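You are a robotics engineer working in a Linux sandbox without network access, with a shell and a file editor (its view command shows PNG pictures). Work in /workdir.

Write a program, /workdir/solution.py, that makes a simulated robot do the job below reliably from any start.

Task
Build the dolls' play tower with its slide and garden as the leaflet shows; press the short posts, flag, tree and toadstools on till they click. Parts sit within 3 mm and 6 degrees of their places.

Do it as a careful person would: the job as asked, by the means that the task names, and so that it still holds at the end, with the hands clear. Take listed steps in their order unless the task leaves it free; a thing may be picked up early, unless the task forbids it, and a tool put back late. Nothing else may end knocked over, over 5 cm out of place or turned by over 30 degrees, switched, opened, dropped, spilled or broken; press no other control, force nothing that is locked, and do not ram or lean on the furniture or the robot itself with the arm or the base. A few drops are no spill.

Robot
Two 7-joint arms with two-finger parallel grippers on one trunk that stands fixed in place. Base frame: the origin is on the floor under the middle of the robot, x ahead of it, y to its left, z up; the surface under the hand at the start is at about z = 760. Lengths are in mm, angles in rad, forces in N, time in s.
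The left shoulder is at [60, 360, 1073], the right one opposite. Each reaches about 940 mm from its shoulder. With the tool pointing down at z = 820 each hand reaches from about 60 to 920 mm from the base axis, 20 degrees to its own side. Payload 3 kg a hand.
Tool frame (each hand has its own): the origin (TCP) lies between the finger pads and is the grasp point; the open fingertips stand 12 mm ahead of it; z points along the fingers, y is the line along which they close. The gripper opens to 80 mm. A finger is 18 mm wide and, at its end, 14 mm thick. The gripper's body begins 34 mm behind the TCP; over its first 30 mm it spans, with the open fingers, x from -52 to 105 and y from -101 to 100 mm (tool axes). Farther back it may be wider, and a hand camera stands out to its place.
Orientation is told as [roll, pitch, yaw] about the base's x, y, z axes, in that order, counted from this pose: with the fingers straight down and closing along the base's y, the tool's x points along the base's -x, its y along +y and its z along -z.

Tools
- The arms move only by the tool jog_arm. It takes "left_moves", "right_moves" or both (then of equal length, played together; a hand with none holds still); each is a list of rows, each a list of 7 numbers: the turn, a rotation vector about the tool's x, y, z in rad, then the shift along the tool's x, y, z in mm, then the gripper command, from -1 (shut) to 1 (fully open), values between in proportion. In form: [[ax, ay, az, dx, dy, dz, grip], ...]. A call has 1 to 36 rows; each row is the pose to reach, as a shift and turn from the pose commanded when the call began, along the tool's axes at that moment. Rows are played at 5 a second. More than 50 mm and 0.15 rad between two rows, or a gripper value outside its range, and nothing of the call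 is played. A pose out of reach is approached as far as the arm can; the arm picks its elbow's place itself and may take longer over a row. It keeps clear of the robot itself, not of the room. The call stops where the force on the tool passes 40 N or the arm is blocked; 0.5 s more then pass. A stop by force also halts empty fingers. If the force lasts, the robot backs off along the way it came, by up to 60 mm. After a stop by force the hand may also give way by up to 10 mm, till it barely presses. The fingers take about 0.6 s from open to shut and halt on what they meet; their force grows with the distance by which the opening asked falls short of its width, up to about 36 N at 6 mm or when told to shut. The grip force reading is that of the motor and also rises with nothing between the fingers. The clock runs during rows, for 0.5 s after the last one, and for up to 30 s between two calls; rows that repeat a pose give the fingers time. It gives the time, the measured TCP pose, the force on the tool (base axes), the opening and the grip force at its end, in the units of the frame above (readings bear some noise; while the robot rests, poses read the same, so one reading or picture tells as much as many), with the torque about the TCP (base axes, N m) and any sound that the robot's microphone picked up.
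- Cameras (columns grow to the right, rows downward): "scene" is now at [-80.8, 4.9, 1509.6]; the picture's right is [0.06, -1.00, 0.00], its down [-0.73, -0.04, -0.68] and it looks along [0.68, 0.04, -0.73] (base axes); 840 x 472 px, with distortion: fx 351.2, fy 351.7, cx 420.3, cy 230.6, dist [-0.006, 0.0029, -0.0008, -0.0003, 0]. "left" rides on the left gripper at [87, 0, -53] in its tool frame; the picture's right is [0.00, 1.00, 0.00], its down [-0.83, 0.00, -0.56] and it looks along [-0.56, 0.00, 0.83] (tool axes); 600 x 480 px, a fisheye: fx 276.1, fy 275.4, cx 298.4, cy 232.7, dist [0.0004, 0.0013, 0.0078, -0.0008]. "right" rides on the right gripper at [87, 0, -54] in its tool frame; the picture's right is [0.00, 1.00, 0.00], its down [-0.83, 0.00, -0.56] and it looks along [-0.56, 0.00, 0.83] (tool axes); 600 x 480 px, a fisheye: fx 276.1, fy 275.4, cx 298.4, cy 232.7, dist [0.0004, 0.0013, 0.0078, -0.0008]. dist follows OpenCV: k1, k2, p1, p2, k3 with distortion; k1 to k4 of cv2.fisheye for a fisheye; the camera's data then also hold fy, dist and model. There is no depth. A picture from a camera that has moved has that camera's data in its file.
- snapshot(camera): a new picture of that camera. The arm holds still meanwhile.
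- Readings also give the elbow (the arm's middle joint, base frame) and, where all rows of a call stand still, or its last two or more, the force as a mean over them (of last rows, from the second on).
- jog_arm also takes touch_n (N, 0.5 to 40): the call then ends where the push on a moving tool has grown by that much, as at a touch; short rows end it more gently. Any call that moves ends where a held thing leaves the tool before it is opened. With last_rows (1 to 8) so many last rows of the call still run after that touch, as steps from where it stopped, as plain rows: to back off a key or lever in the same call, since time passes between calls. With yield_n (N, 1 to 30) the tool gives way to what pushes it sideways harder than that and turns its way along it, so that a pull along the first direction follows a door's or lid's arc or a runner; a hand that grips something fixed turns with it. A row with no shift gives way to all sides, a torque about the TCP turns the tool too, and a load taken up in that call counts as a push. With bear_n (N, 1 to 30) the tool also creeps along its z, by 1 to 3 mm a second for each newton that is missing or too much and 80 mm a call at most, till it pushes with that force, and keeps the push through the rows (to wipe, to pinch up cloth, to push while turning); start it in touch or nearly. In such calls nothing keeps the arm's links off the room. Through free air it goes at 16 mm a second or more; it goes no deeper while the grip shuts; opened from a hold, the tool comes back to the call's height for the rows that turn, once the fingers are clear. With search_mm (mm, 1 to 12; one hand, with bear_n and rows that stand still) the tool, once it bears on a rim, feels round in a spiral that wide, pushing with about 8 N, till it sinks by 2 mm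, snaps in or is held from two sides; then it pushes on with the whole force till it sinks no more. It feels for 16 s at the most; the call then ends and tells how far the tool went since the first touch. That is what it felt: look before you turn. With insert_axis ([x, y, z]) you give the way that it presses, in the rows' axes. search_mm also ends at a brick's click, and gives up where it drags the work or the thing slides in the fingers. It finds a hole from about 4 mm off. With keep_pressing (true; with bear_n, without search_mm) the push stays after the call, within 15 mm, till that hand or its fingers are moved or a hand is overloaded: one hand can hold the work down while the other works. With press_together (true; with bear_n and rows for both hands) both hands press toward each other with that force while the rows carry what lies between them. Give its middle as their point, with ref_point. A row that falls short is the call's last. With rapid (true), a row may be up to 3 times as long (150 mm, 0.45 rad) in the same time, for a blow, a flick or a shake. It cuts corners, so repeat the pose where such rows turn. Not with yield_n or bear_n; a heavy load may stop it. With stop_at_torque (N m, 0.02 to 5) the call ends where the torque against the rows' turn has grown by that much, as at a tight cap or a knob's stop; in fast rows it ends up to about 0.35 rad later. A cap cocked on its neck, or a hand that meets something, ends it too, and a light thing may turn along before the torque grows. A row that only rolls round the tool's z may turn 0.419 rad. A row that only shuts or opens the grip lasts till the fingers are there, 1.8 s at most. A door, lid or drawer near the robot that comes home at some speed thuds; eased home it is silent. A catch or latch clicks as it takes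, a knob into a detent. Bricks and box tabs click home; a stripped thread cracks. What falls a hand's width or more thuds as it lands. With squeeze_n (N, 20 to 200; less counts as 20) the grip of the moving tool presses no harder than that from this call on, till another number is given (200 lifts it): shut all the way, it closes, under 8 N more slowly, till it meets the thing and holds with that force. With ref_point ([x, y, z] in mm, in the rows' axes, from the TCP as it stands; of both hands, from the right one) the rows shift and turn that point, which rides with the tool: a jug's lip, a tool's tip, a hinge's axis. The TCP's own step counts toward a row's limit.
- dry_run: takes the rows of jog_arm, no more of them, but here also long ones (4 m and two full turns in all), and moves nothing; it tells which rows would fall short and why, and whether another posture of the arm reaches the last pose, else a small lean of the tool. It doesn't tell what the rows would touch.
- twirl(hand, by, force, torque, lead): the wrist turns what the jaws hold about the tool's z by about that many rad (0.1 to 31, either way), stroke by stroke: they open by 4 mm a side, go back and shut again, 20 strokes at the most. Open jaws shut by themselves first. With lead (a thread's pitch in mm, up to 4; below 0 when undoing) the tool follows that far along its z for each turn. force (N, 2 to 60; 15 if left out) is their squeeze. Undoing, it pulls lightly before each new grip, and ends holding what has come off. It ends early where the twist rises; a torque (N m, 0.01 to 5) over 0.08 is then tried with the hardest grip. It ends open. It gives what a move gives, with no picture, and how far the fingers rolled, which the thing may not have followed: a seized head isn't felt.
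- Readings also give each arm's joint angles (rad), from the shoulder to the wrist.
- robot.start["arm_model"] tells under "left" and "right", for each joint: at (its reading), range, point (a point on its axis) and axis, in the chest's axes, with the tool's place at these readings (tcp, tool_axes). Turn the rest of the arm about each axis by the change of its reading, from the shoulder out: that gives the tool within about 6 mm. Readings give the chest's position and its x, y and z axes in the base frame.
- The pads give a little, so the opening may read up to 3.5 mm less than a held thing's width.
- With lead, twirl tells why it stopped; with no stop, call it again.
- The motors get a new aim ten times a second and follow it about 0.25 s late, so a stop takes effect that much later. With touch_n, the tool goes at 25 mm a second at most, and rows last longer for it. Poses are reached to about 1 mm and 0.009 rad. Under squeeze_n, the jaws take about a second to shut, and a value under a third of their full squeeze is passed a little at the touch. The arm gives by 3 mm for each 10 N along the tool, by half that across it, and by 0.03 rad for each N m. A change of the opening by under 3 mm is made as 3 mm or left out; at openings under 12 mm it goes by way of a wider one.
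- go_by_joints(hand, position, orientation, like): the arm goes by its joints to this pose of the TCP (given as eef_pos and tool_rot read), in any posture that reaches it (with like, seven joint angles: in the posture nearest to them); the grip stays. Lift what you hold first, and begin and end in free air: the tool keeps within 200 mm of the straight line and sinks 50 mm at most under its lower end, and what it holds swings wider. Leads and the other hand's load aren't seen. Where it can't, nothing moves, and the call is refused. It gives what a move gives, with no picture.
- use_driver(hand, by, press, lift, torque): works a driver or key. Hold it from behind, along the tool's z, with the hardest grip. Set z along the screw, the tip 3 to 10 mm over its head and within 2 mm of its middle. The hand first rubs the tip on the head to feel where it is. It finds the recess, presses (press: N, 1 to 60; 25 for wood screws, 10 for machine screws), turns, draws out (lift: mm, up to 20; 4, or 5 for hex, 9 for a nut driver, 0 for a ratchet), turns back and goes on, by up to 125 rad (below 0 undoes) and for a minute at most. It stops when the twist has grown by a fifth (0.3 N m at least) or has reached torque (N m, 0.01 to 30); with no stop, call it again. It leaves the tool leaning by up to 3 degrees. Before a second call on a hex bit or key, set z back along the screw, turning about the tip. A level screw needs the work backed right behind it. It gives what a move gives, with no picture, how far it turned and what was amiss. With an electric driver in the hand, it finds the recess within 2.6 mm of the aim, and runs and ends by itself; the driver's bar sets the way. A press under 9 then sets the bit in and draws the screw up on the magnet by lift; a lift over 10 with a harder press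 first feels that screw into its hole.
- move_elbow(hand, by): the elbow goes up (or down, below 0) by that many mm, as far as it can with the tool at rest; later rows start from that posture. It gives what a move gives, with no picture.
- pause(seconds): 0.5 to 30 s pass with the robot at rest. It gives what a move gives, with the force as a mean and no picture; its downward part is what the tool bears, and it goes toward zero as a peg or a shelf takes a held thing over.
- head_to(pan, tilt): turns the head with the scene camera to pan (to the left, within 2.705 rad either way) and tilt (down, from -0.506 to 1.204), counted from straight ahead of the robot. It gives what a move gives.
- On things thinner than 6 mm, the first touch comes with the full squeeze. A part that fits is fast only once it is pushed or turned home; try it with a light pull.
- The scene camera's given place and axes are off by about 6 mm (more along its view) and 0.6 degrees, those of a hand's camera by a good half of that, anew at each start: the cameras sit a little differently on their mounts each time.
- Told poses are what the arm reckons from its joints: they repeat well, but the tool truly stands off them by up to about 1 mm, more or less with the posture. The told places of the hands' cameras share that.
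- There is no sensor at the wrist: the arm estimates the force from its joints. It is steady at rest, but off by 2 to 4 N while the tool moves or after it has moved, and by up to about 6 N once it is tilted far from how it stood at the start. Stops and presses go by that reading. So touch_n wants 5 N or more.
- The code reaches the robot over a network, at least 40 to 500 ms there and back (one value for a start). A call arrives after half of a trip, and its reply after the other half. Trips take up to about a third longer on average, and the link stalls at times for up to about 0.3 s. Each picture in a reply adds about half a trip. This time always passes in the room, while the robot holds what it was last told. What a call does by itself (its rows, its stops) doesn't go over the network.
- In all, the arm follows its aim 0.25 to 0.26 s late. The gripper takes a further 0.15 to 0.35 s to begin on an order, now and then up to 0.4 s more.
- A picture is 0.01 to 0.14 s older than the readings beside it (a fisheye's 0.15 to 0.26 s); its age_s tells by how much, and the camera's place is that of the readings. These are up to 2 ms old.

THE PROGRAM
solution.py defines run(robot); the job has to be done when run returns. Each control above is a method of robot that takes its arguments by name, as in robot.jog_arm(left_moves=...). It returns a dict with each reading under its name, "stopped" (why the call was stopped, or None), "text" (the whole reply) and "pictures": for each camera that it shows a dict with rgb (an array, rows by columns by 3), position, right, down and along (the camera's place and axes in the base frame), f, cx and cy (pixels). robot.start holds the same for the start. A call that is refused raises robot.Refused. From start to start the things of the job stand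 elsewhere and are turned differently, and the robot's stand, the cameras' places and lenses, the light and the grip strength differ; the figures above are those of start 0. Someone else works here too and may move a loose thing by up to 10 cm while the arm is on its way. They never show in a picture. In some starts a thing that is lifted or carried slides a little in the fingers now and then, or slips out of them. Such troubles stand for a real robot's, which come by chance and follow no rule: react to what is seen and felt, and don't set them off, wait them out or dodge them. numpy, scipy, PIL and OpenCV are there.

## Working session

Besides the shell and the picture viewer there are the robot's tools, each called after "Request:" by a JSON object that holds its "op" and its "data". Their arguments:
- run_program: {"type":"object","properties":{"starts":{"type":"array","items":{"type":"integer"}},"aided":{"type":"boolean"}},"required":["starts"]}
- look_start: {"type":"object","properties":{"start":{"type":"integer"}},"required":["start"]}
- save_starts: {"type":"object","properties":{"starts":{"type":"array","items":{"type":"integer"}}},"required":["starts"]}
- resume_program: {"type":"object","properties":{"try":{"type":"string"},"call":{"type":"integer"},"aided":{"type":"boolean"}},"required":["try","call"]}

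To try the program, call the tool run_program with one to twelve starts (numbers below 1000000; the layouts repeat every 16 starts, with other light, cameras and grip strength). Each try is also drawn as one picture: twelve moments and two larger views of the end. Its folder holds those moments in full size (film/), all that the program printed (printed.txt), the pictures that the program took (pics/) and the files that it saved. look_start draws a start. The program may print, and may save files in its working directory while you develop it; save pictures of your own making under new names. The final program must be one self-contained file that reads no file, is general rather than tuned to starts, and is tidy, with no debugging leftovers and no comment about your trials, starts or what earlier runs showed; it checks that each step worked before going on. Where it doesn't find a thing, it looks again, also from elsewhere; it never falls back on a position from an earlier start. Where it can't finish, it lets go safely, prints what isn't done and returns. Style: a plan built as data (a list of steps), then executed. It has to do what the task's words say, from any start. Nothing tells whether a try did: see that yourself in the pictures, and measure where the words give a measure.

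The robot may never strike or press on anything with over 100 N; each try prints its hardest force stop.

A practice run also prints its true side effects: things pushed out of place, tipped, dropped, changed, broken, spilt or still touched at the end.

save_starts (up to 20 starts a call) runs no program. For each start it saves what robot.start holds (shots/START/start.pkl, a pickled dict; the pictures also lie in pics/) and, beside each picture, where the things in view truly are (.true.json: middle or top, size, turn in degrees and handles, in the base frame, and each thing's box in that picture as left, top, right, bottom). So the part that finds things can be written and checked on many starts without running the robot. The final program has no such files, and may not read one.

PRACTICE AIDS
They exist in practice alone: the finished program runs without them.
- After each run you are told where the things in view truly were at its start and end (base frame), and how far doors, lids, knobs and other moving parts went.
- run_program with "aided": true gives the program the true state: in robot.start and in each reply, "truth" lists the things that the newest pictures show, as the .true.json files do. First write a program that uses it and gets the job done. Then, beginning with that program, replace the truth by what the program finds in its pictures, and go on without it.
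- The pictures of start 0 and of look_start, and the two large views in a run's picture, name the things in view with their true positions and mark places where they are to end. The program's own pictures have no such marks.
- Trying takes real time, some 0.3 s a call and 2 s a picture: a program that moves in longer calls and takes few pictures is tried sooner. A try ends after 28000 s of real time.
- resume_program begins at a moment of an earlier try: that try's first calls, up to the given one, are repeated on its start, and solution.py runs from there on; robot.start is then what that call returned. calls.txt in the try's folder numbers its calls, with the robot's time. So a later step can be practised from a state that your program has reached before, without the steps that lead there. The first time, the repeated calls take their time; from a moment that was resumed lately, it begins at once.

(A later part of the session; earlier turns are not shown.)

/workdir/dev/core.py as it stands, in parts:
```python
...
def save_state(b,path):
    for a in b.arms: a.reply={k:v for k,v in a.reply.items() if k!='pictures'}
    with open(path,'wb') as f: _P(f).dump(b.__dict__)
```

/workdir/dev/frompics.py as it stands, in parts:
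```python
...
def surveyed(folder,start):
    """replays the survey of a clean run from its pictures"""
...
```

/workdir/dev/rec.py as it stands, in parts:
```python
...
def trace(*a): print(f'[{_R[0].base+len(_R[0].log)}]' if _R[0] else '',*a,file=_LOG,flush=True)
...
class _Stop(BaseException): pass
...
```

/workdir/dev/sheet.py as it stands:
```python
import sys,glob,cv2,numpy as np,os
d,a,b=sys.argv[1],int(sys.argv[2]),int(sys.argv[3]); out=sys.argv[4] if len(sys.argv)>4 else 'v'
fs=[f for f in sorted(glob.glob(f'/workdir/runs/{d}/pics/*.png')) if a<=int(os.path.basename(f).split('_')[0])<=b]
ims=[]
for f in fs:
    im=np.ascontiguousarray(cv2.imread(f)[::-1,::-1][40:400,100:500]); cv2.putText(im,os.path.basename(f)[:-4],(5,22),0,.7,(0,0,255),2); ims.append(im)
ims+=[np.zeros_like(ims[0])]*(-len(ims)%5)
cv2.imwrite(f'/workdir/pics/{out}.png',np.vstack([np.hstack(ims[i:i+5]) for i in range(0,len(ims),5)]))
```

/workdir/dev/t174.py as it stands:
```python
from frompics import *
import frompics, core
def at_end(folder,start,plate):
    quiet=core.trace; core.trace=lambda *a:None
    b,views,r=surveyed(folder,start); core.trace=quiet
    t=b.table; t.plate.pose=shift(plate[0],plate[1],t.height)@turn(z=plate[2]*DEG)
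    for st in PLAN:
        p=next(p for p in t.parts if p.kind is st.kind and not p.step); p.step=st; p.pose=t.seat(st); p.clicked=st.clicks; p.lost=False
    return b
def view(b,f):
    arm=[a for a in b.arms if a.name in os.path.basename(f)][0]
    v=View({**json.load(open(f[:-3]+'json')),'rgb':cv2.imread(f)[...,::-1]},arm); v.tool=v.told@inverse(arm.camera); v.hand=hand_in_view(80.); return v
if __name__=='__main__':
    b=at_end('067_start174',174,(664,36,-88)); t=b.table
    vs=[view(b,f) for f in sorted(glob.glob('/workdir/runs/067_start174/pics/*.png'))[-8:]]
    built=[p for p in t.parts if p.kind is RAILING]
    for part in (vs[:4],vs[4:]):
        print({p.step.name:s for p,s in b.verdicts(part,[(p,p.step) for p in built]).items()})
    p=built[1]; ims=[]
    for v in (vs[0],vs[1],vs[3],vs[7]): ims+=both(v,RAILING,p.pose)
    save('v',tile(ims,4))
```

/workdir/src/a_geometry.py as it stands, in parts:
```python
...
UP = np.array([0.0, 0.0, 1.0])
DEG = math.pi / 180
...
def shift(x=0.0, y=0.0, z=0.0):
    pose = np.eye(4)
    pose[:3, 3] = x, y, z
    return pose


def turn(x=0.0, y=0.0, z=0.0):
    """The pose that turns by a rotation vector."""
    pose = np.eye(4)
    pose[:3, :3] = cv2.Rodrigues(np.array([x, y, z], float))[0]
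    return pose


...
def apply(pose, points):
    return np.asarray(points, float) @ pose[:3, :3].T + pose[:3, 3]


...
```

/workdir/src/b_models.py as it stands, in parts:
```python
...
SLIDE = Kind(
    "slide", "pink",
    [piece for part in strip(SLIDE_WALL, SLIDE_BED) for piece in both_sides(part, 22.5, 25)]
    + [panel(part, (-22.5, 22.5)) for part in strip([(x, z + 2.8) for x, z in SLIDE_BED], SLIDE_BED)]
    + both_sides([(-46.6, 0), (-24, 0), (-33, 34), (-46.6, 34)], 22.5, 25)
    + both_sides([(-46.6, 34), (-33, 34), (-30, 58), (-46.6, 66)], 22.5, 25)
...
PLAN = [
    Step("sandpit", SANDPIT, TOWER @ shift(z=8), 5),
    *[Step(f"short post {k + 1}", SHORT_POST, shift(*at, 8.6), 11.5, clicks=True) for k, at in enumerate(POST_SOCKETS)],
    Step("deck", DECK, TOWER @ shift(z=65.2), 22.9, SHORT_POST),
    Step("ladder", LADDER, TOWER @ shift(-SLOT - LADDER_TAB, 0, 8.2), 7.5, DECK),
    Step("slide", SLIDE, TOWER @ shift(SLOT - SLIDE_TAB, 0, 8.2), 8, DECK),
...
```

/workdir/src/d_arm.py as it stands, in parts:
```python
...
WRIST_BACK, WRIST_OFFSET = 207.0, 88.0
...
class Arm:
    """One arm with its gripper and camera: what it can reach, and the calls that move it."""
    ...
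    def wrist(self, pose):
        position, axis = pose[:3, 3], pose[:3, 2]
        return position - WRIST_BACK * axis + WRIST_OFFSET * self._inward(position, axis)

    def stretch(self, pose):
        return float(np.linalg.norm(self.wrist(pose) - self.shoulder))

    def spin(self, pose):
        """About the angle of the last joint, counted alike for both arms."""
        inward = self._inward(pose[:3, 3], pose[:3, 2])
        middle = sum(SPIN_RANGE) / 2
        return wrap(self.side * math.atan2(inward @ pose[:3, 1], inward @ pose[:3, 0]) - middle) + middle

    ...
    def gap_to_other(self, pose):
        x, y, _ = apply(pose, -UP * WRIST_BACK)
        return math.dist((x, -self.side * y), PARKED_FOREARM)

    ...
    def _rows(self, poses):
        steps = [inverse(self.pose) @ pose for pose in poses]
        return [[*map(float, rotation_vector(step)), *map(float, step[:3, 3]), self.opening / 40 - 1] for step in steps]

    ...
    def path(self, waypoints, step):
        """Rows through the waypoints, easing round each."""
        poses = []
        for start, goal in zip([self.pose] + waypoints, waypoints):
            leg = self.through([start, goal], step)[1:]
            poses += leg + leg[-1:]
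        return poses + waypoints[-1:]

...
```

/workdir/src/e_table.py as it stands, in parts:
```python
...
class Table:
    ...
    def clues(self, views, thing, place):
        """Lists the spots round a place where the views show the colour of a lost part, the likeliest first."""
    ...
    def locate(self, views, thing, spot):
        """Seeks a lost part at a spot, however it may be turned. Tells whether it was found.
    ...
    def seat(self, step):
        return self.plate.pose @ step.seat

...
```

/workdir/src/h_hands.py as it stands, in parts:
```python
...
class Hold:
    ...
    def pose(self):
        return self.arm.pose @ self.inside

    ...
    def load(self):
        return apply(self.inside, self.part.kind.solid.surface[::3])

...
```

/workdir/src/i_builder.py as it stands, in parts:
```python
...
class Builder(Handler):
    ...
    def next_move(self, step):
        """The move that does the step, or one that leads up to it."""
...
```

View /workdir/runs/071_start146/film.png

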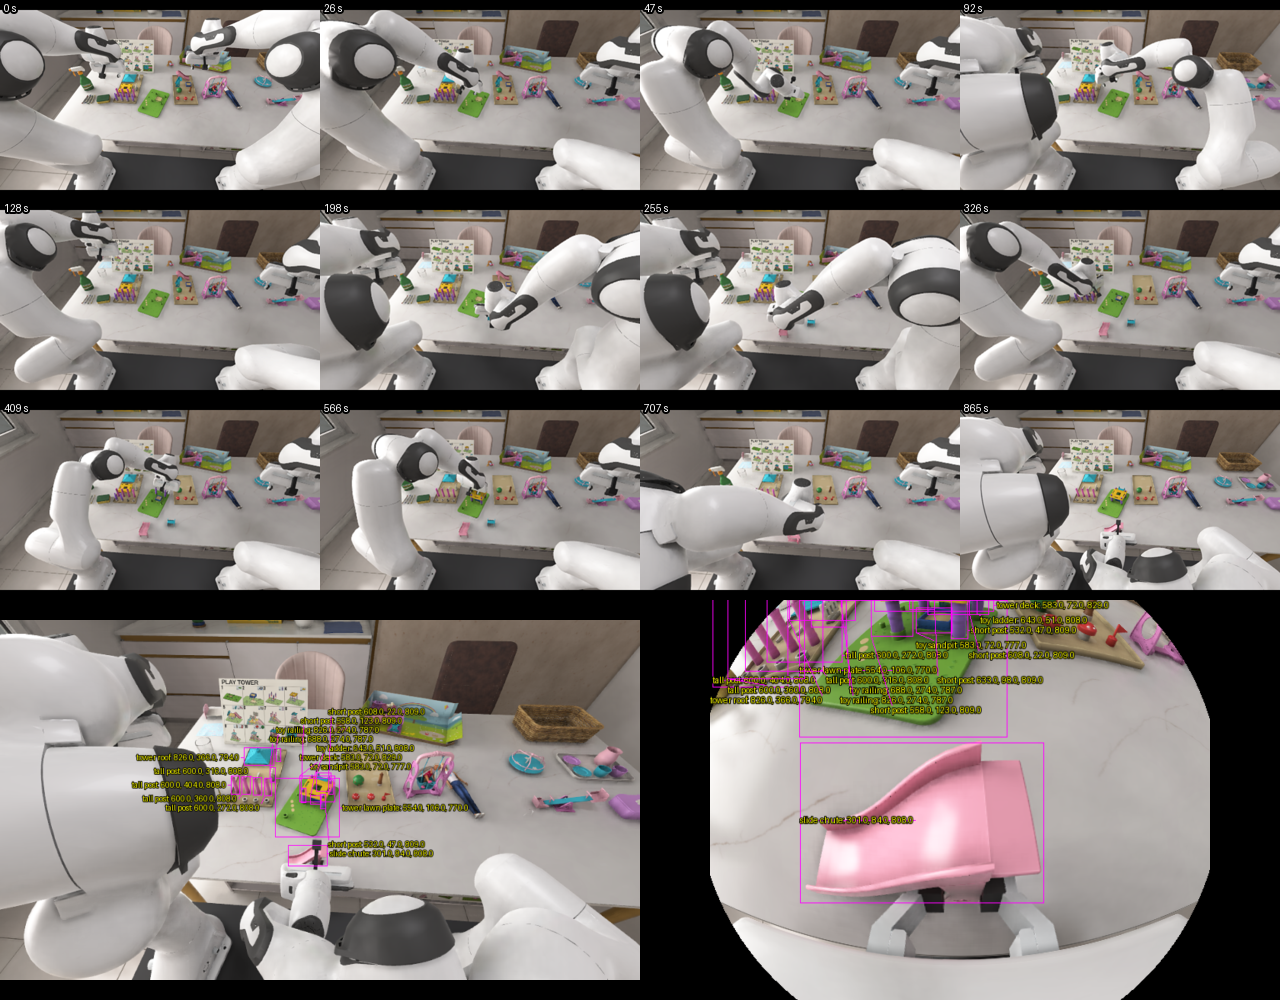

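```bash
cd /workdir && python dev/sheet.py 071_start146 284 340 w; cat dev/rec.py; cat dev/x141.py; cat build.sh; python - <<'E'
import json,numpy as np,glob,os
for f in sorted(glob.glob('/workdir/runs/071_start146/pics/*.json'))[-15:]:
    j=json.load(open(f)); print(os.path.basename(f),j['position'],j['along'],j['down'])
E
```

```text
# dev only: records replies for replay, saves the state at each step for resuming
import pickle as _pk, traceback as _tb, time as _tm, os as _os, json as _js
np.set_printoptions(precision=2,suppress=True,linewidth=200)
_R=[None]
_LOG=open('trace.txt','w')
def trace(*a): print(f'[{_R[0].base+len(_R[0].log)}]' if _R[0] else '',*a,file=_LOG,flush=True)
class _Rec:
    def __init__(s,r): s._r=r; s.start=r.start; s.Refused=r.Refused; s.log=[]; s.base=0
    def __getattr__(s,name):
        f=getattr(s._r,name)
        def call(**kw):
            if s.base+len(s.log)>=_CFG.get('maxcalls',1e9): raise _Stop()
            try: rep=f(**kw)
            except s.Refused as e:
                s.log.append((name,kw,('refused',str(e)))); trace('REFUSED',name,e); raise
            d=dict(rep)
            if d.get('pictures'): d['pictures']={c:{**p,'rgb':cv2.imencode('.jpg',np.asarray(p['rgb']),[1,98,cv2.IMWRITE_JPEG_SAMPLING_FACTOR,cv2.IMWRITE_JPEG_SAMPLING_FACTOR_444])[1]} for c,p in d['pictures'].items()}
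            s.log.append((name,kw,d)); return rep
        return call
_KINDS={k.name:k for k in [k for k,_ in KIT]+[TRAY,PLATE]}
class _P(_pk.Pickler):
    def persistent_id(s,o):
        if isinstance(o,Kind): return ('kind',o.name)
        if isinstance(o,Step) and any(o is x for x in PLAN): return ('step',o.name)
        if isinstance(o,_Rec): return ('robot',0)
        if isinstance(o,type) and globals().get(o.__name__) is o and o.__module__==Kind.__module__: return ('cls',o.__name__)
class _U(_pk.Unpickler):
    def persistent_load(s,p):
        return {'kind':lambda n:_KINDS[n],'step':lambda n:[x for x in PLAN if x.name==n][0],'robot':lambda n:_R[0],'cls':lambda n:globals()[n]}[p[0]](p[1])
_run=run; _carry=Builder.carry_out
_CFG=_js.load(open('/workdir/dev/cfg.json'))
class _Stop(BaseException): pass
def _saving(self,step,*a):
    n=_R[0].base+len(_R[0].log)
    if step.name==_CFG.get('until'): raise _Stop()
    with open(f'state_{n}.pkl','wb') as f: _P(f).dump(self.__dict__)
    trace('state',step.name); return _carry(self,step,*a)
Builder.carry_out=_saving
def run(robot):
    r=_R[0]=_Rec(robot); t=_tm.time()
    try:
        if robot.start.get('clock',1)>0.5 and _CFG.get('state'):
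            r.base=int(_CFG['state'].split('state_')[1].split('.')[0])
            def init(self,robot):
                self.__dict__.update(_U(open(_CFG['state'],'rb')).load())
                for a in self.arms:
                    a.robot=robot
                    if a.name+'_eef_pos' in robot.start: a._read(robot.start)
            Builder.__init__=init; Builder.prepare=lambda self:_CFG.get("inspect") and self.inspect()
            def skipping(self,step,*a):
                if not any(p.step is step for p in self.table.parts): return _saving(self,step,*a)
            Builder.carry_out=skipping
            if _CFG.get('skip_inspect'): Builder.inspect=lambda self:None
        _run(r)
    except _Stop: pass
    except Exception as e: trace(_tb.format_exc()); print(repr(e))
    finally:
        _pk.dump((robot.start,r.log),open('rec.pkl','wb')); print('calls',len(r.log),'real s',round(_tm.time()-t),'cpu s',round(_tm.process_time()))
def run(robot):
    r=_R[0]=_Rec(robot)
    b=Builder.__new__(Builder); b.__dict__.update(_U(open('/tmp/s141.pkl','rb')).load())
    arm=b.arms[1]; arm.robot=robot; arm._read(robot.start); arm.opening=0; arm.clicks=0
    def show(what):
        rep=arm.reply; pic=robot.snapshot(camera='right')
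        T=[(t['name'],t['centre'],t['yaw'],t['tilt']) for t in pic.get('truth') or [] if t['centre'][2]>900]
        print(what,arm.pose[:3,3],round(heading(arm.pose)/DEG,2),arm.force,rep.get('right_wrist_torque'),arm.width,'clicks',arm.clicks,(rep.get('stopped') or '')[:40],T)
    show('start')
    for line in _CFG['do']:
        exec(line,globals(),{'arm':arm,'b':b,'robot':robot}); show(line)
#!/bin/bash
# build.sh [extra dev files]  -> solution.py
cd /workdir; cat src/[a-z]_*.py "$@" > solution.py; python -m py_compile solution.py && wc -l solution.py
287_right.json [267.3, 140.5, 1011.0] [0.1764, -0.001, -0.9843] [0.9843, -0.0006, 0.1764]
289_right.json [240.3, 141.1, 949.7] [0.1764, -0.0011, -0.9843] [0.9843, -0.0006, 0.1764]
297_right.json [226.9, 131.5, 973.4] [0.2059, 0.0506, -0.9773] [0.974, 0.0852, 0.2096]
300_left.json [270.2, 19.6, 953.6] [0.4679, 0.3124, -0.8267] [0.6825, 0.4666, 0.5626]
302_left.json [291.6, 160.5, 963.6] [0.3677, -0.317, -0.8742] [0.6639, -0.5689, 0.4854]
304_left.json [440.2, 195.3, 953.5] [-0.326, -0.4595, -0.8261] [-0.4797, -0.6727, 0.5635]
306_left.json [459.4, 34.1, 971.0] [-0.3546, 0.2099, -0.9112] [-0.7818, 0.4679, 0.4122]
311_left.json [212.5, -7.5, 964.5] [0.5102, 0.2313, -0.8284] [0.7532, 0.3449, 0.5601]
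313_left.json [253.1, 125.7, 974.1] [0.3102, -0.3723, -0.8747] [0.5568, -0.6745, 0.4847]
315_left.json [404.3, 133.1, 964.0] [-0.3987, -0.4011, -0.8247] [-0.5874, -0.5789, 0.5656]
317_left.json [400.9, -28.3, 981.2] [-0.319, 0.2708, -0.9083] [-0.6931, 0.587, 0.4184]
322_right.json [246.8, -81.2, 906.2] [-0.0025, 0.9288, -0.3705] [-0.0021, 0.3705, 0.9288]
324_right.json [243.5, -43.7, 845.4] [-0.0025, 0.9288, -0.3707] [-0.0022, 0.3706, 0.9288]
330_right.json [284.5, 44.2, 939.1] [0.3714, 0.0092, -0.9284] [-0.9285, 0.003, -0.3714]
332_right.json [280.6, 46.8, 906.6] [0.3769, 0.0097, -0.9263] [-0.9262, -0.0004, -0.3769]
```

View /workdir/pics/v.png

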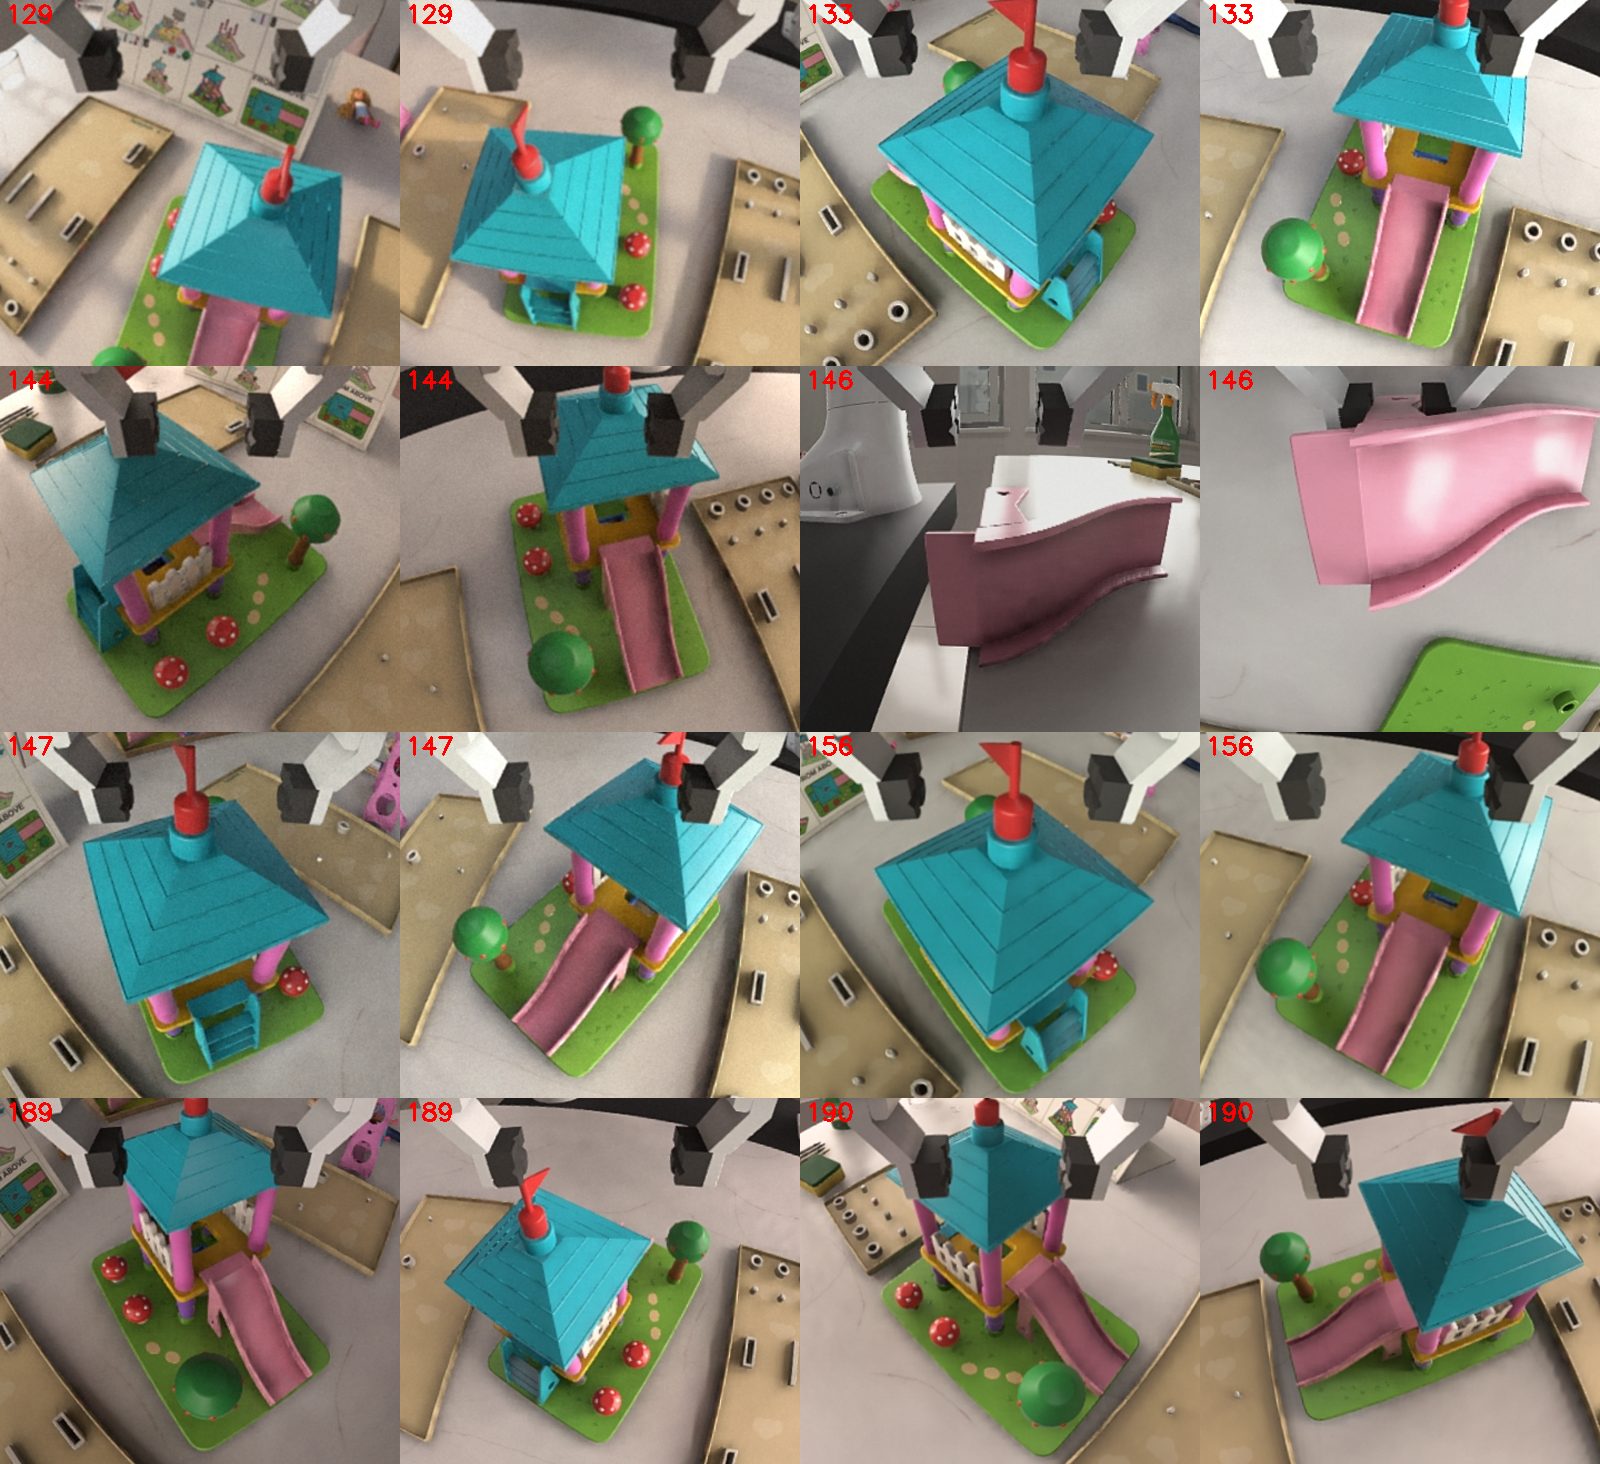

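Request:
{"op": "save_starts", "data": {"starts": [146]}}

```text
shots/146: start.pkl, pics/000_scene.true.json, pics/000_right.true.json, pics/000_left.true.json
```

```bash
cd /workdir; cat > dev/t146.py <<'E'
from t174 import *
import frompics,core
folder='071_start146'
q=core.trace; core.trace=lambda *a:None
b,views,r=surveyed(folder,146); t=b.table; core.trace=q
t.plate.pose=shift(554,106,t.height)@turn(z=161*DEG)
for st in PLAN[:7]:
    p=next(p for p in t.parts if p.kind is st.kind and not p.step); p.step=st; p.pose=t.seat(st); p.clicked=st.clicks; p.lost=False
vs=[view(b,f'/workdir/runs/{folder}/pics/{n}_left.png') for n in (311,313,315,317)]
s=next(p for p in t.parts if p.kind is SLIDE); s.lost=True; s.pose=shift(330,60,760)
for spot in t.clues(vs,s,np.array([310,50,780.])):
    if t.locate(vs,s,spot): break
print(s.lost,s.pose,s.middle)
print('bare spots x',sorted(set(t.bare_spots[:,0])))
del b.travel,b.look
for a in b.arms: a.robot=None
os.makedirs('/tmp/s146',exist_ok=True); save_state(b,'/tmp/s146/state_272.pkl')
t0=time.time(); m=b.next_move(PLAN[7]); print(time.time()-t0,m.take.arm.name,m.cost,m.take.tool,m.put.tool,m.step)
a=m.take.arm
for T in (m.take.tool,m.put.tool): print(apply(T,-UP*WRIST_BACK),a.wrist(T),a.stretch(T),a.spin(T)/DEG,a.gap_to_other(T))
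E
cd dev && python t146.py
```

```text
locate slide [284.  80. 794.] | 992 [282. 112. 785.] 90 0.83 1.00 | 988 [282. 112. 785.] 90 0.83 1.00 | 979 [282. 112. 785.] 90 0.82 1.00
False [[  1.    -0.     0.01 281.7 ]
 [  0.01  -0.    -1.   112.07]
 [  0.     1.    -0.   785.07]
 [  0.     0.     0.     1.  ]] [281.51  72.72 785.06]
bare spots x [np.float64(250.0), np.float64(306.0), np.float64(362.0)]
0.3904552459716797 right 9.123552593900516 [[  0.01  -1.    -0.   243.52]
 [ -0.83  -0.01   0.56  83.63]
 [ -0.56  -0.    -0.83 812.08]
 [  0.     0.     0.     1.  ]] [[  0.56  -0.     0.83 278.93]
 [ -0.    -1.    -0.    45.7 ]
 [  0.83   0.    -0.56 788.24]
 [  0.     0.     0.     1.  ]] None
[243.92 -32.19 983.65] [187.68 -88.34 945.88] 326.0172064669629 -40.01442593225777 438.46413540293514
[107.32  45.7  903.99] [120.6  -39.04 923.67] 359.2219757413891 -74.34661486573653 359.8011774294087
```

```bash
cd /workdir && cat > dev/x146.py <<'E'
_expect=Arm.expect; _n=[0]
def _e(self,goal):
    try: _expect(self,goal)
    except Trouble:
        _n[0]+=1
        rep=self.reply
        trace('TEXT',rep['text']); trace('goal',goal[:3,3],'pose',self.pose[:3,3],'back',apply(self.pose,-UP*WRIST_BACK),'elbow',self.elbow,rep[self.name+'_joint angles'])
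        if _n[0]==2:
            for d in ((0,0,-30),(0,0,15),(0,0,60),(30,0,0),(80,0,30),(-30,0,0),(0,-40,0),(0,40,0)):
                r=self.robot.dry_run(**{self.name+'_moves':self._rows([shift(*d)@self.pose])}); trace('DRY',d,r['text'][:700])
        if _n[0]>=3: raise _Stop()
        raise
Arm.expect=_e
E
echo '{"state":"/tmp/s146/state_272.pkl","until":"railing 1"}' > dev/cfg.json; ./build.sh dev/rec.py dev/x146.py; sed -n 272p runs/071_start146/calls.txt
```

```text
2721 solution.py
272 724.5 s jog_arm
```

Request:
{"op": "resume_program", "data": {"try": "071_start146", "call": 272}}

```text
start 146: the program ran to its end; ended at 781 s after 28 calls; force stops 0; side effects: none; picture: runs/073_start146/film.png
truly, at the start (base frame, mm): tower lawn plate middle [557.0, 105.0, 770.0], turned 161.0 degrees; toy sandpit middle [772.0, -177.0, 773.0], turned -87.0 degrees; tall post middle [600.0, 404.0, 808.0], turned -90.0 degrees; tall post middle [600.0, 360.0, 808.0], turned -90.0 degrees; tall post middle [600.0, 316.0, 808.0], turned -90.0 degrees; tall post middle [600.0, 272.0, 808.0], turned -90.0 degrees; tower deck middle [688.0, 368.0, 776.0], turned -90.0 degrees; slide chute middle [859.0, -128.0, 804.0], turned -87.0 degrees; toy ladder middle [767.0, -86.0, 804.0], turned 93.0 degrees; toy railing middle [688.0, 274.0, 787.0], turned 0.0 degrees; toy railing middle [826.0, 274.0, 787.0], turned 0.0 degrees; tower roof middle [826.0, 366.0, 794.0], turned -90.0 degrees; short post middle [555.0, 404.0, 804.0], turned -90.0 degrees; short post middle [555.0, 360.0, 804.0], turned -90.0 degrees; short post middle [555.0, 316.0, 804.0], turned -90.0 degrees; short post middle [555.0, 272.0, 804.0], turned -90.0 degrees
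truly, at the end (base frame, mm): tower lawn plate middle [554.0, 106.0, 770.0], turned 161.0 degrees; toy sandpit middle [583.0, 72.0, 777.0], turned -19.0 degrees; tall post middle [600.0, 404.0, 808.0], turned -90.0 degrees; tall post middle [600.0, 360.0, 808.0], turned -90.0 degrees; tall post middle [600.0, 316.0, 808.0], turned -90.0 degrees; tall post middle [600.0, 272.0, 808.0], turned -90.0 degrees; tower deck middle [583.0, 72.0, 829.0], turned 71.0 degrees; slide chute middle [334.0, 92.0, 785.0], turned 126.0 degrees; toy ladder middle [643.0, 51.0, 808.0], turned -19.0 degrees; toy railing middle [688.0, 274.0, 787.0], turned 0.0 degrees; toy railing middle [826.0, 274.0, 787.0], turned 0.0 degrees; tower roof middle [826.0, 366.0, 794.0], turned -90.0 degrees; short post middle [558.0, 123.0, 809.0], turned -50.0 degrees; short post middle [532.0, 47.0, 809.0], turned 102.0 degrees; short post middle [608.0, 22.0, 809.0], turned 42.0 degrees; short post middle [633.0, 98.0, 809.0], turned -124.0 degrees
slide: stopped in row 2 (right hand): the held thing left the tool; the commanded pose is now the measured one
slide: the arm fell short
calls 28 real s 49 cpu s 4
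```

```bash
cd /workdir && cut -c1-1500 runs/073_start146/trace.txt
```

```text
[272] state slide
[272] == slide None right 34 56 (-38.3, 23.75, 26) 9.1
[278] part [ 1.48  0.01 -0.1   0.    0.    0.  ] 0.5 0.63 322
[283] elbow right 42 [ -76.  -96. 1209.] [ -76.  -96. 1209.] 0.0 [ 2.21  0.93 -0.65  2.15  2.2  -0.57 -3.63] [ 2.21  0.93 -0.65  2.15  2.2  -0.57 -3.63]
[284] hold [ 0.9  1.5 -1.1] [ 0.4 -0.4 -0.2] 0.73 0.84 247 
[284] off [ 0.61 -2.07 47.79] 0.5
[285] TROUBLE stopped in row 2 (right hand): the held thing left the tool; the commanded pose is now the measured one
[288] short 44.99999999999997 0.0 ached as far as the arm can: row 1 (row 1: the arm would meet the robot's body; short by 15.0 mm and 0.0 rad)
right joints allow a turn about the tool's z of: [0.0, 0.0]
chest position: [0.1, -0.1, 1073.0]
chest axes: [[1.0, 0.0, 0.0], [0.0, 1.0, 0.0], [0.0, 0.0, 1.0]]
head pan, tilt: [0.075, 0.826]
[288] TEXT clock: 771.9
left_eef_pos: [380.6, 519.4, 1100.0]
left_tool_rot: [0.003, 0.0, 0.464]
left_ft_force: [1.3, -0.1, -0.8]
left_wrist_torque: [0.09, 0.17, 0.03]
left_width: 80.0
left_grip_force: 0.0
left_joint angles: [-1.033, -0.707, 0.494, 2.573, 0.328, 1.232, -0.293]
left_elbow: [16.8, 211.0, 1360.0]
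right_eef_pos: [277.7, 46.4, 818.5]
right_tool_rot: [-0.003, 0.985, 3.133]
right_ft_force: [1.8, 0.9, 0.4]
right_wrist_torque: [0.11, 0.03, -0.03]
right_width: 27.9
right_grip_force: 0.1
right_joint angles: [2.199, 0.991, -0.625, 2.107, 2.229, -0.576, -3.637]
right_elbow: [-78.2, -88.0, 1190.0]
right hand out of reach, approached as far as the arm can: row 1 (row 1: the arm would meet the robot's body; short by 15.0 mm and 0.0 rad)
right joints allow a turn about the tool's z of: [0.0, 0.0]
chest position: [0.1, -0.1, 1073.0]
chest axes: [[1.0, 0.0, 0.0], [0.0, 1.0, 0.0], [0.0, 0.0, 1.0]]
head pan, tilt: [0.075, 0.826]
[288] goal [240.2   46.59 843.38] pose [277.7  46.4 818.5] back [105.21  47.26 932.94] elbow [ -78.2  -88.  1190. ] [2.199, 0.991, -0.625, 2.107, 2.229, -0.576, -3.637]
[289] elbow right 43 [ -78.  -88. 1190.] [ -78.  -88. 1190.] 0.0 [ 2.2   0.99 -0.62  2.11  2.23 -0.58 -3.64] [ 2.2   0.99 -0.62  2.11  2.23 -0.58 -3.64]
[290] short 470.27675845532985 0.6959511634849042 ached as far as the arm can: row 1 (row 1: the arm would meet the robot's body; short by 36.0 mm and 0.0 rad)
right joints allow a turn about the tool's z of: [0.0, 0.0]
chest position: [0.1, -0.1, 1073.0]
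chest axes: [[1.0, 0.0, 0.0], [0.0, 1.0, 0.0], [0.0, 0.0, 1.0]]
head pan, tilt: [0.075, 0.826]
[290] TEXT clock: 774.6
left_eef_pos: [380.6, 519.4, 1100.0]
left_tool_rot: [0.003, 0.0, 0.464]
left_ft_force: [1.2, -0.1, -0.8]
left_wrist_torque: [0.1, 0.16, 0.02]
left_width: 80.0
left_grip_force: 0.1
left_joint angles: [-1.033, -0.707, 0.494, 2.573, 0.328, 1.232, -0.293]
left_elbow: [16.8, 211.0, 1360.0]
right_eef_pos: [277.7, 46.4, 818.5]
right_tool_rot: [-0.003, 0.985, 3.133]
right_ft_force: [1.9, 0.6, 0.4]
right_wrist_torque: [0.12, 0.05, -0.01]
right_width: 27.9
right_grip_force: 0.0
right_joint angles: [2.199, 0.991, -0.625, 2.107, 2.229, -0.576, -3.637]
right_elbow: [-78.2, -88.0, 1190.0]
right hand out of reach, approached as far as the arm can: row 1 (row 1: the arm would meet the robot's body; short by 36.0 mm and 0.0 rad)
right joints allow a turn about the tool's z of: [0.0, 0.0]
chest position: [0.1, -0.1, 1073.0]
chest axes: [[1.0, 0.0, 0.0], [0.0, 1.0, 0.0], [0.0, 0.0, 1.0]]
head pan, tilt: [0.075, 0.826]
[290] goal [  -7.75 -144.17 1140.  ] pose [277.7  46.4 818.5] back [105.21  47.26 932.94] elbow [ -78.2  -88.  1190. ] [2.199, 0.991, -0.625, 2.107, 2.229, -0.576, -3.637]
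[291] DRY (0, 0, -30) right hand would fall short: row 1 (row 1: the arm would meet the robot's body; short by 30.0 mm and 0.0 rad; another posture of the arm reaches the last pose)
[292] DRY (0, 0, 15) right hand would fall short: row 1 (row 1: the arm would meet the robot's body; short by 15.0 mm and 0.0 rad; another posture of the arm reaches the last pose)
[293] DRY (0, 0, 60) right hand would fall short: row 1 (row 1: the arm would meet the robot's body; short by 60.0 mm and 0.0 rad; another posture of the arm reaches the last pose)
[294] DRY (30, 0, 0) every row is in reach
[295] DRY (80, 0, 30) every row is in reach
[296] DRY (-30, 0, 0) right hand would fall short: row 1 (row 1: the arm would meet the robot's body; short by 30.0 mm and 0.0 rad; another posture of the arm reaches the last pose)
[297] DRY (0, -40, 0) right hand would fall short: row 1 (row 1: the arm would meet the robot's body; short by 40.0 mm and 0.0 rad; another posture of the arm reaches the last pose)
[298] DRY (0, 40, 0) right hand would fall short: row 1 (row 1: the arm would meet the robot's body; short by 40.0 mm and 0.0 rad; another posture of the arm reaches the last pose)
[298] TROUBLE the arm fell short
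[299] elbow right 43 [ -78.  -88. 1190.] [ -78.  -88. 1190.] 0.0 [ 2.2   0.99 -0.62  2.11  2.23 -0.58 -3.64] [ 2.2   0.99 -0.62  2.11  2.23 -0.58 -3.64]
[300] short 470.27675845532985 0.6959511634849042 ached as far as the arm can: row 1 (row 1: the arm would meet the robot's body; short by 36.0 mm and 0.0 rad)
right joints allow a turn about the tool's z of: [0.0, 0.0]
chest position: [0.1, -0.1, 1073.0]
chest axes: [[1.0, 0.0, 0.0], [0.0, 1.0, 0.0], [0.0, 0.0, 1.0]]
head pan, tilt: [0.075, 0.826]
[300] TEXT clock: 780.8
left_eef_pos: [380.6, 519.4, 1100.0]
left_tool_rot: [0.003, 0.0, 0.464]
left_ft_force: [1.2, -0.2, -0.9]
left_wrist_torque: [0.1, 0.16, 0.02]
left_width: 80.0
left_grip_force: 0.0
left_joint angles: [-1.033, -0.707, 0.494, 2.573, 0.328, 1.232, -0.293]
left_elbow: [16.8, 211.0, 1360.0]
right_eef_pos: [277.7, 46.4, 818.5]
right_tool_rot: [-0.003, 0.985, 3.133]
right_ft_force: [1.8, 0.9, 0.4]
right_wrist_torque: [0.1, 0.04, -0.04]
right_width: 27.9
right_grip_force: 0.1
right_joint angles: [2.199, 0.991, -0.625, 2.107, 2.229, -0.576, -3.637]
right_elbow: [-78.2, -88.0, 1190.0]
right hand out of reach, approached as far as the arm can: row 1 (row 1: the arm would meet the robot's body; short by 36.0 mm and 0.0 rad)
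right joints allow a turn about the tool's z of: [0.0, 0.0]
chest position: [0.1, -0.1, 1073.0]
chest axes: [[1.0, 0.0, 0.0], [0.0, 1.0, 0.0], [0.0, 0.0, 1.0]]
head pan, tilt: [0.075, 0.826]
[300] goal [  -7.75 -144.17 1140.  ] pose [277.7  46.4 818.5] back [105.21  47.26 932.94] elbow [ -78.2  -88.  1190. ] [2.199, 0.991, -0.625, 2.107, 2.229, -0.576, -3.637]
```

```bash
cd /workdir; ls; ls src dev old | head -150; wc -l src/*.py; md5sum solution.py old/clean_068.py; cat dev/cfg.json
```

```text
__pycache__
build.sh
dev
old
pics
runs
shots
solution.py
src
start0
dev:
__pycache__
again.py
c158.py
cal1.py
cal6_left.pkl
cal6_right.pkl
cfg.json
chk.py
clean.py
col1.py
col2.py
col3.py
colstat.py
core.py
drop.py
ds.py
dset.py
e1.py
e100.py
e101.py
e102.py
e103.py
e104.py
e2.py
e3.py
e4.py
e5.py
e52.py
e53.py
e54.py
e56.py
ed.py
elb.py
elb2.py
ends.py
ev.py
ev2.py
ev3.py
exp.py
exp2.py
fall.py
fore.py
frompics.py
lib.py
mk69.py
mk69b.py
o1.txt
o2.txt
pics.py
r2.py
r3.py
r4.py
r5.py
rec.py
refine.py
sheet.py
show.sh
sideview.py
st
synth.py
t1.py
t10.py
t100.py
t101.py
t102.py
t103.py
t104.py
t105.py
t105b.py
t105c.py
t106.py
t107.py
t108.py
t11.py
t12.py
t13.py
t14.py
t141.py
t141b.py
t141c.py
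t146.py
t15.py
t158.py
t158b.py
t158c.py
t158d.py
t158e.py
t158f.py
t16.py
t17.py
t174.py
t174b.py
t18.py
t19.py
t2.py
t20.py
t21.py
t22.py
t23.py
t24.py
t25.py
t26.py
t27.py
t28.py
t29.py
t3.py
t30.py
t31.py
t4.py
t40.py
t41.py
t42.py
t43.py
t44.py
t45.py
t46.py
t47.py
t48.py
t5.py
t50.py
t51.py
t52.py
t53.py
t6.py
t60.py
t61.py
t62.py
t63.py
t64.py
t65.py
t66.py
t67.py
t68.py
t69.py
t7.py
t70.py
t71.py
t72.py
t73.py
t8.py
t80.py
t81.py
t82.py
t83.py
t84.py
t85.py
t86.py
t87.py
t88.py
   218 src/a_geometry.py
   223 src/b_models.py
   351 src/c_vision.py
   259 src/d_arm.py
   430 src/e_table.py
   303 src/f_planner.py
   232 src/g_survey.py
   417 src/h_hands.py
   217 src/i_builder.py
  2650 total
675d198027a3eab0f881af0ef19d0068  solution.py
7a9bc2374d2675a94162c688236e130c  old/clean_068.py
{"state":"/tmp/s146/state_272.pkl","until":"railing 1"}
```

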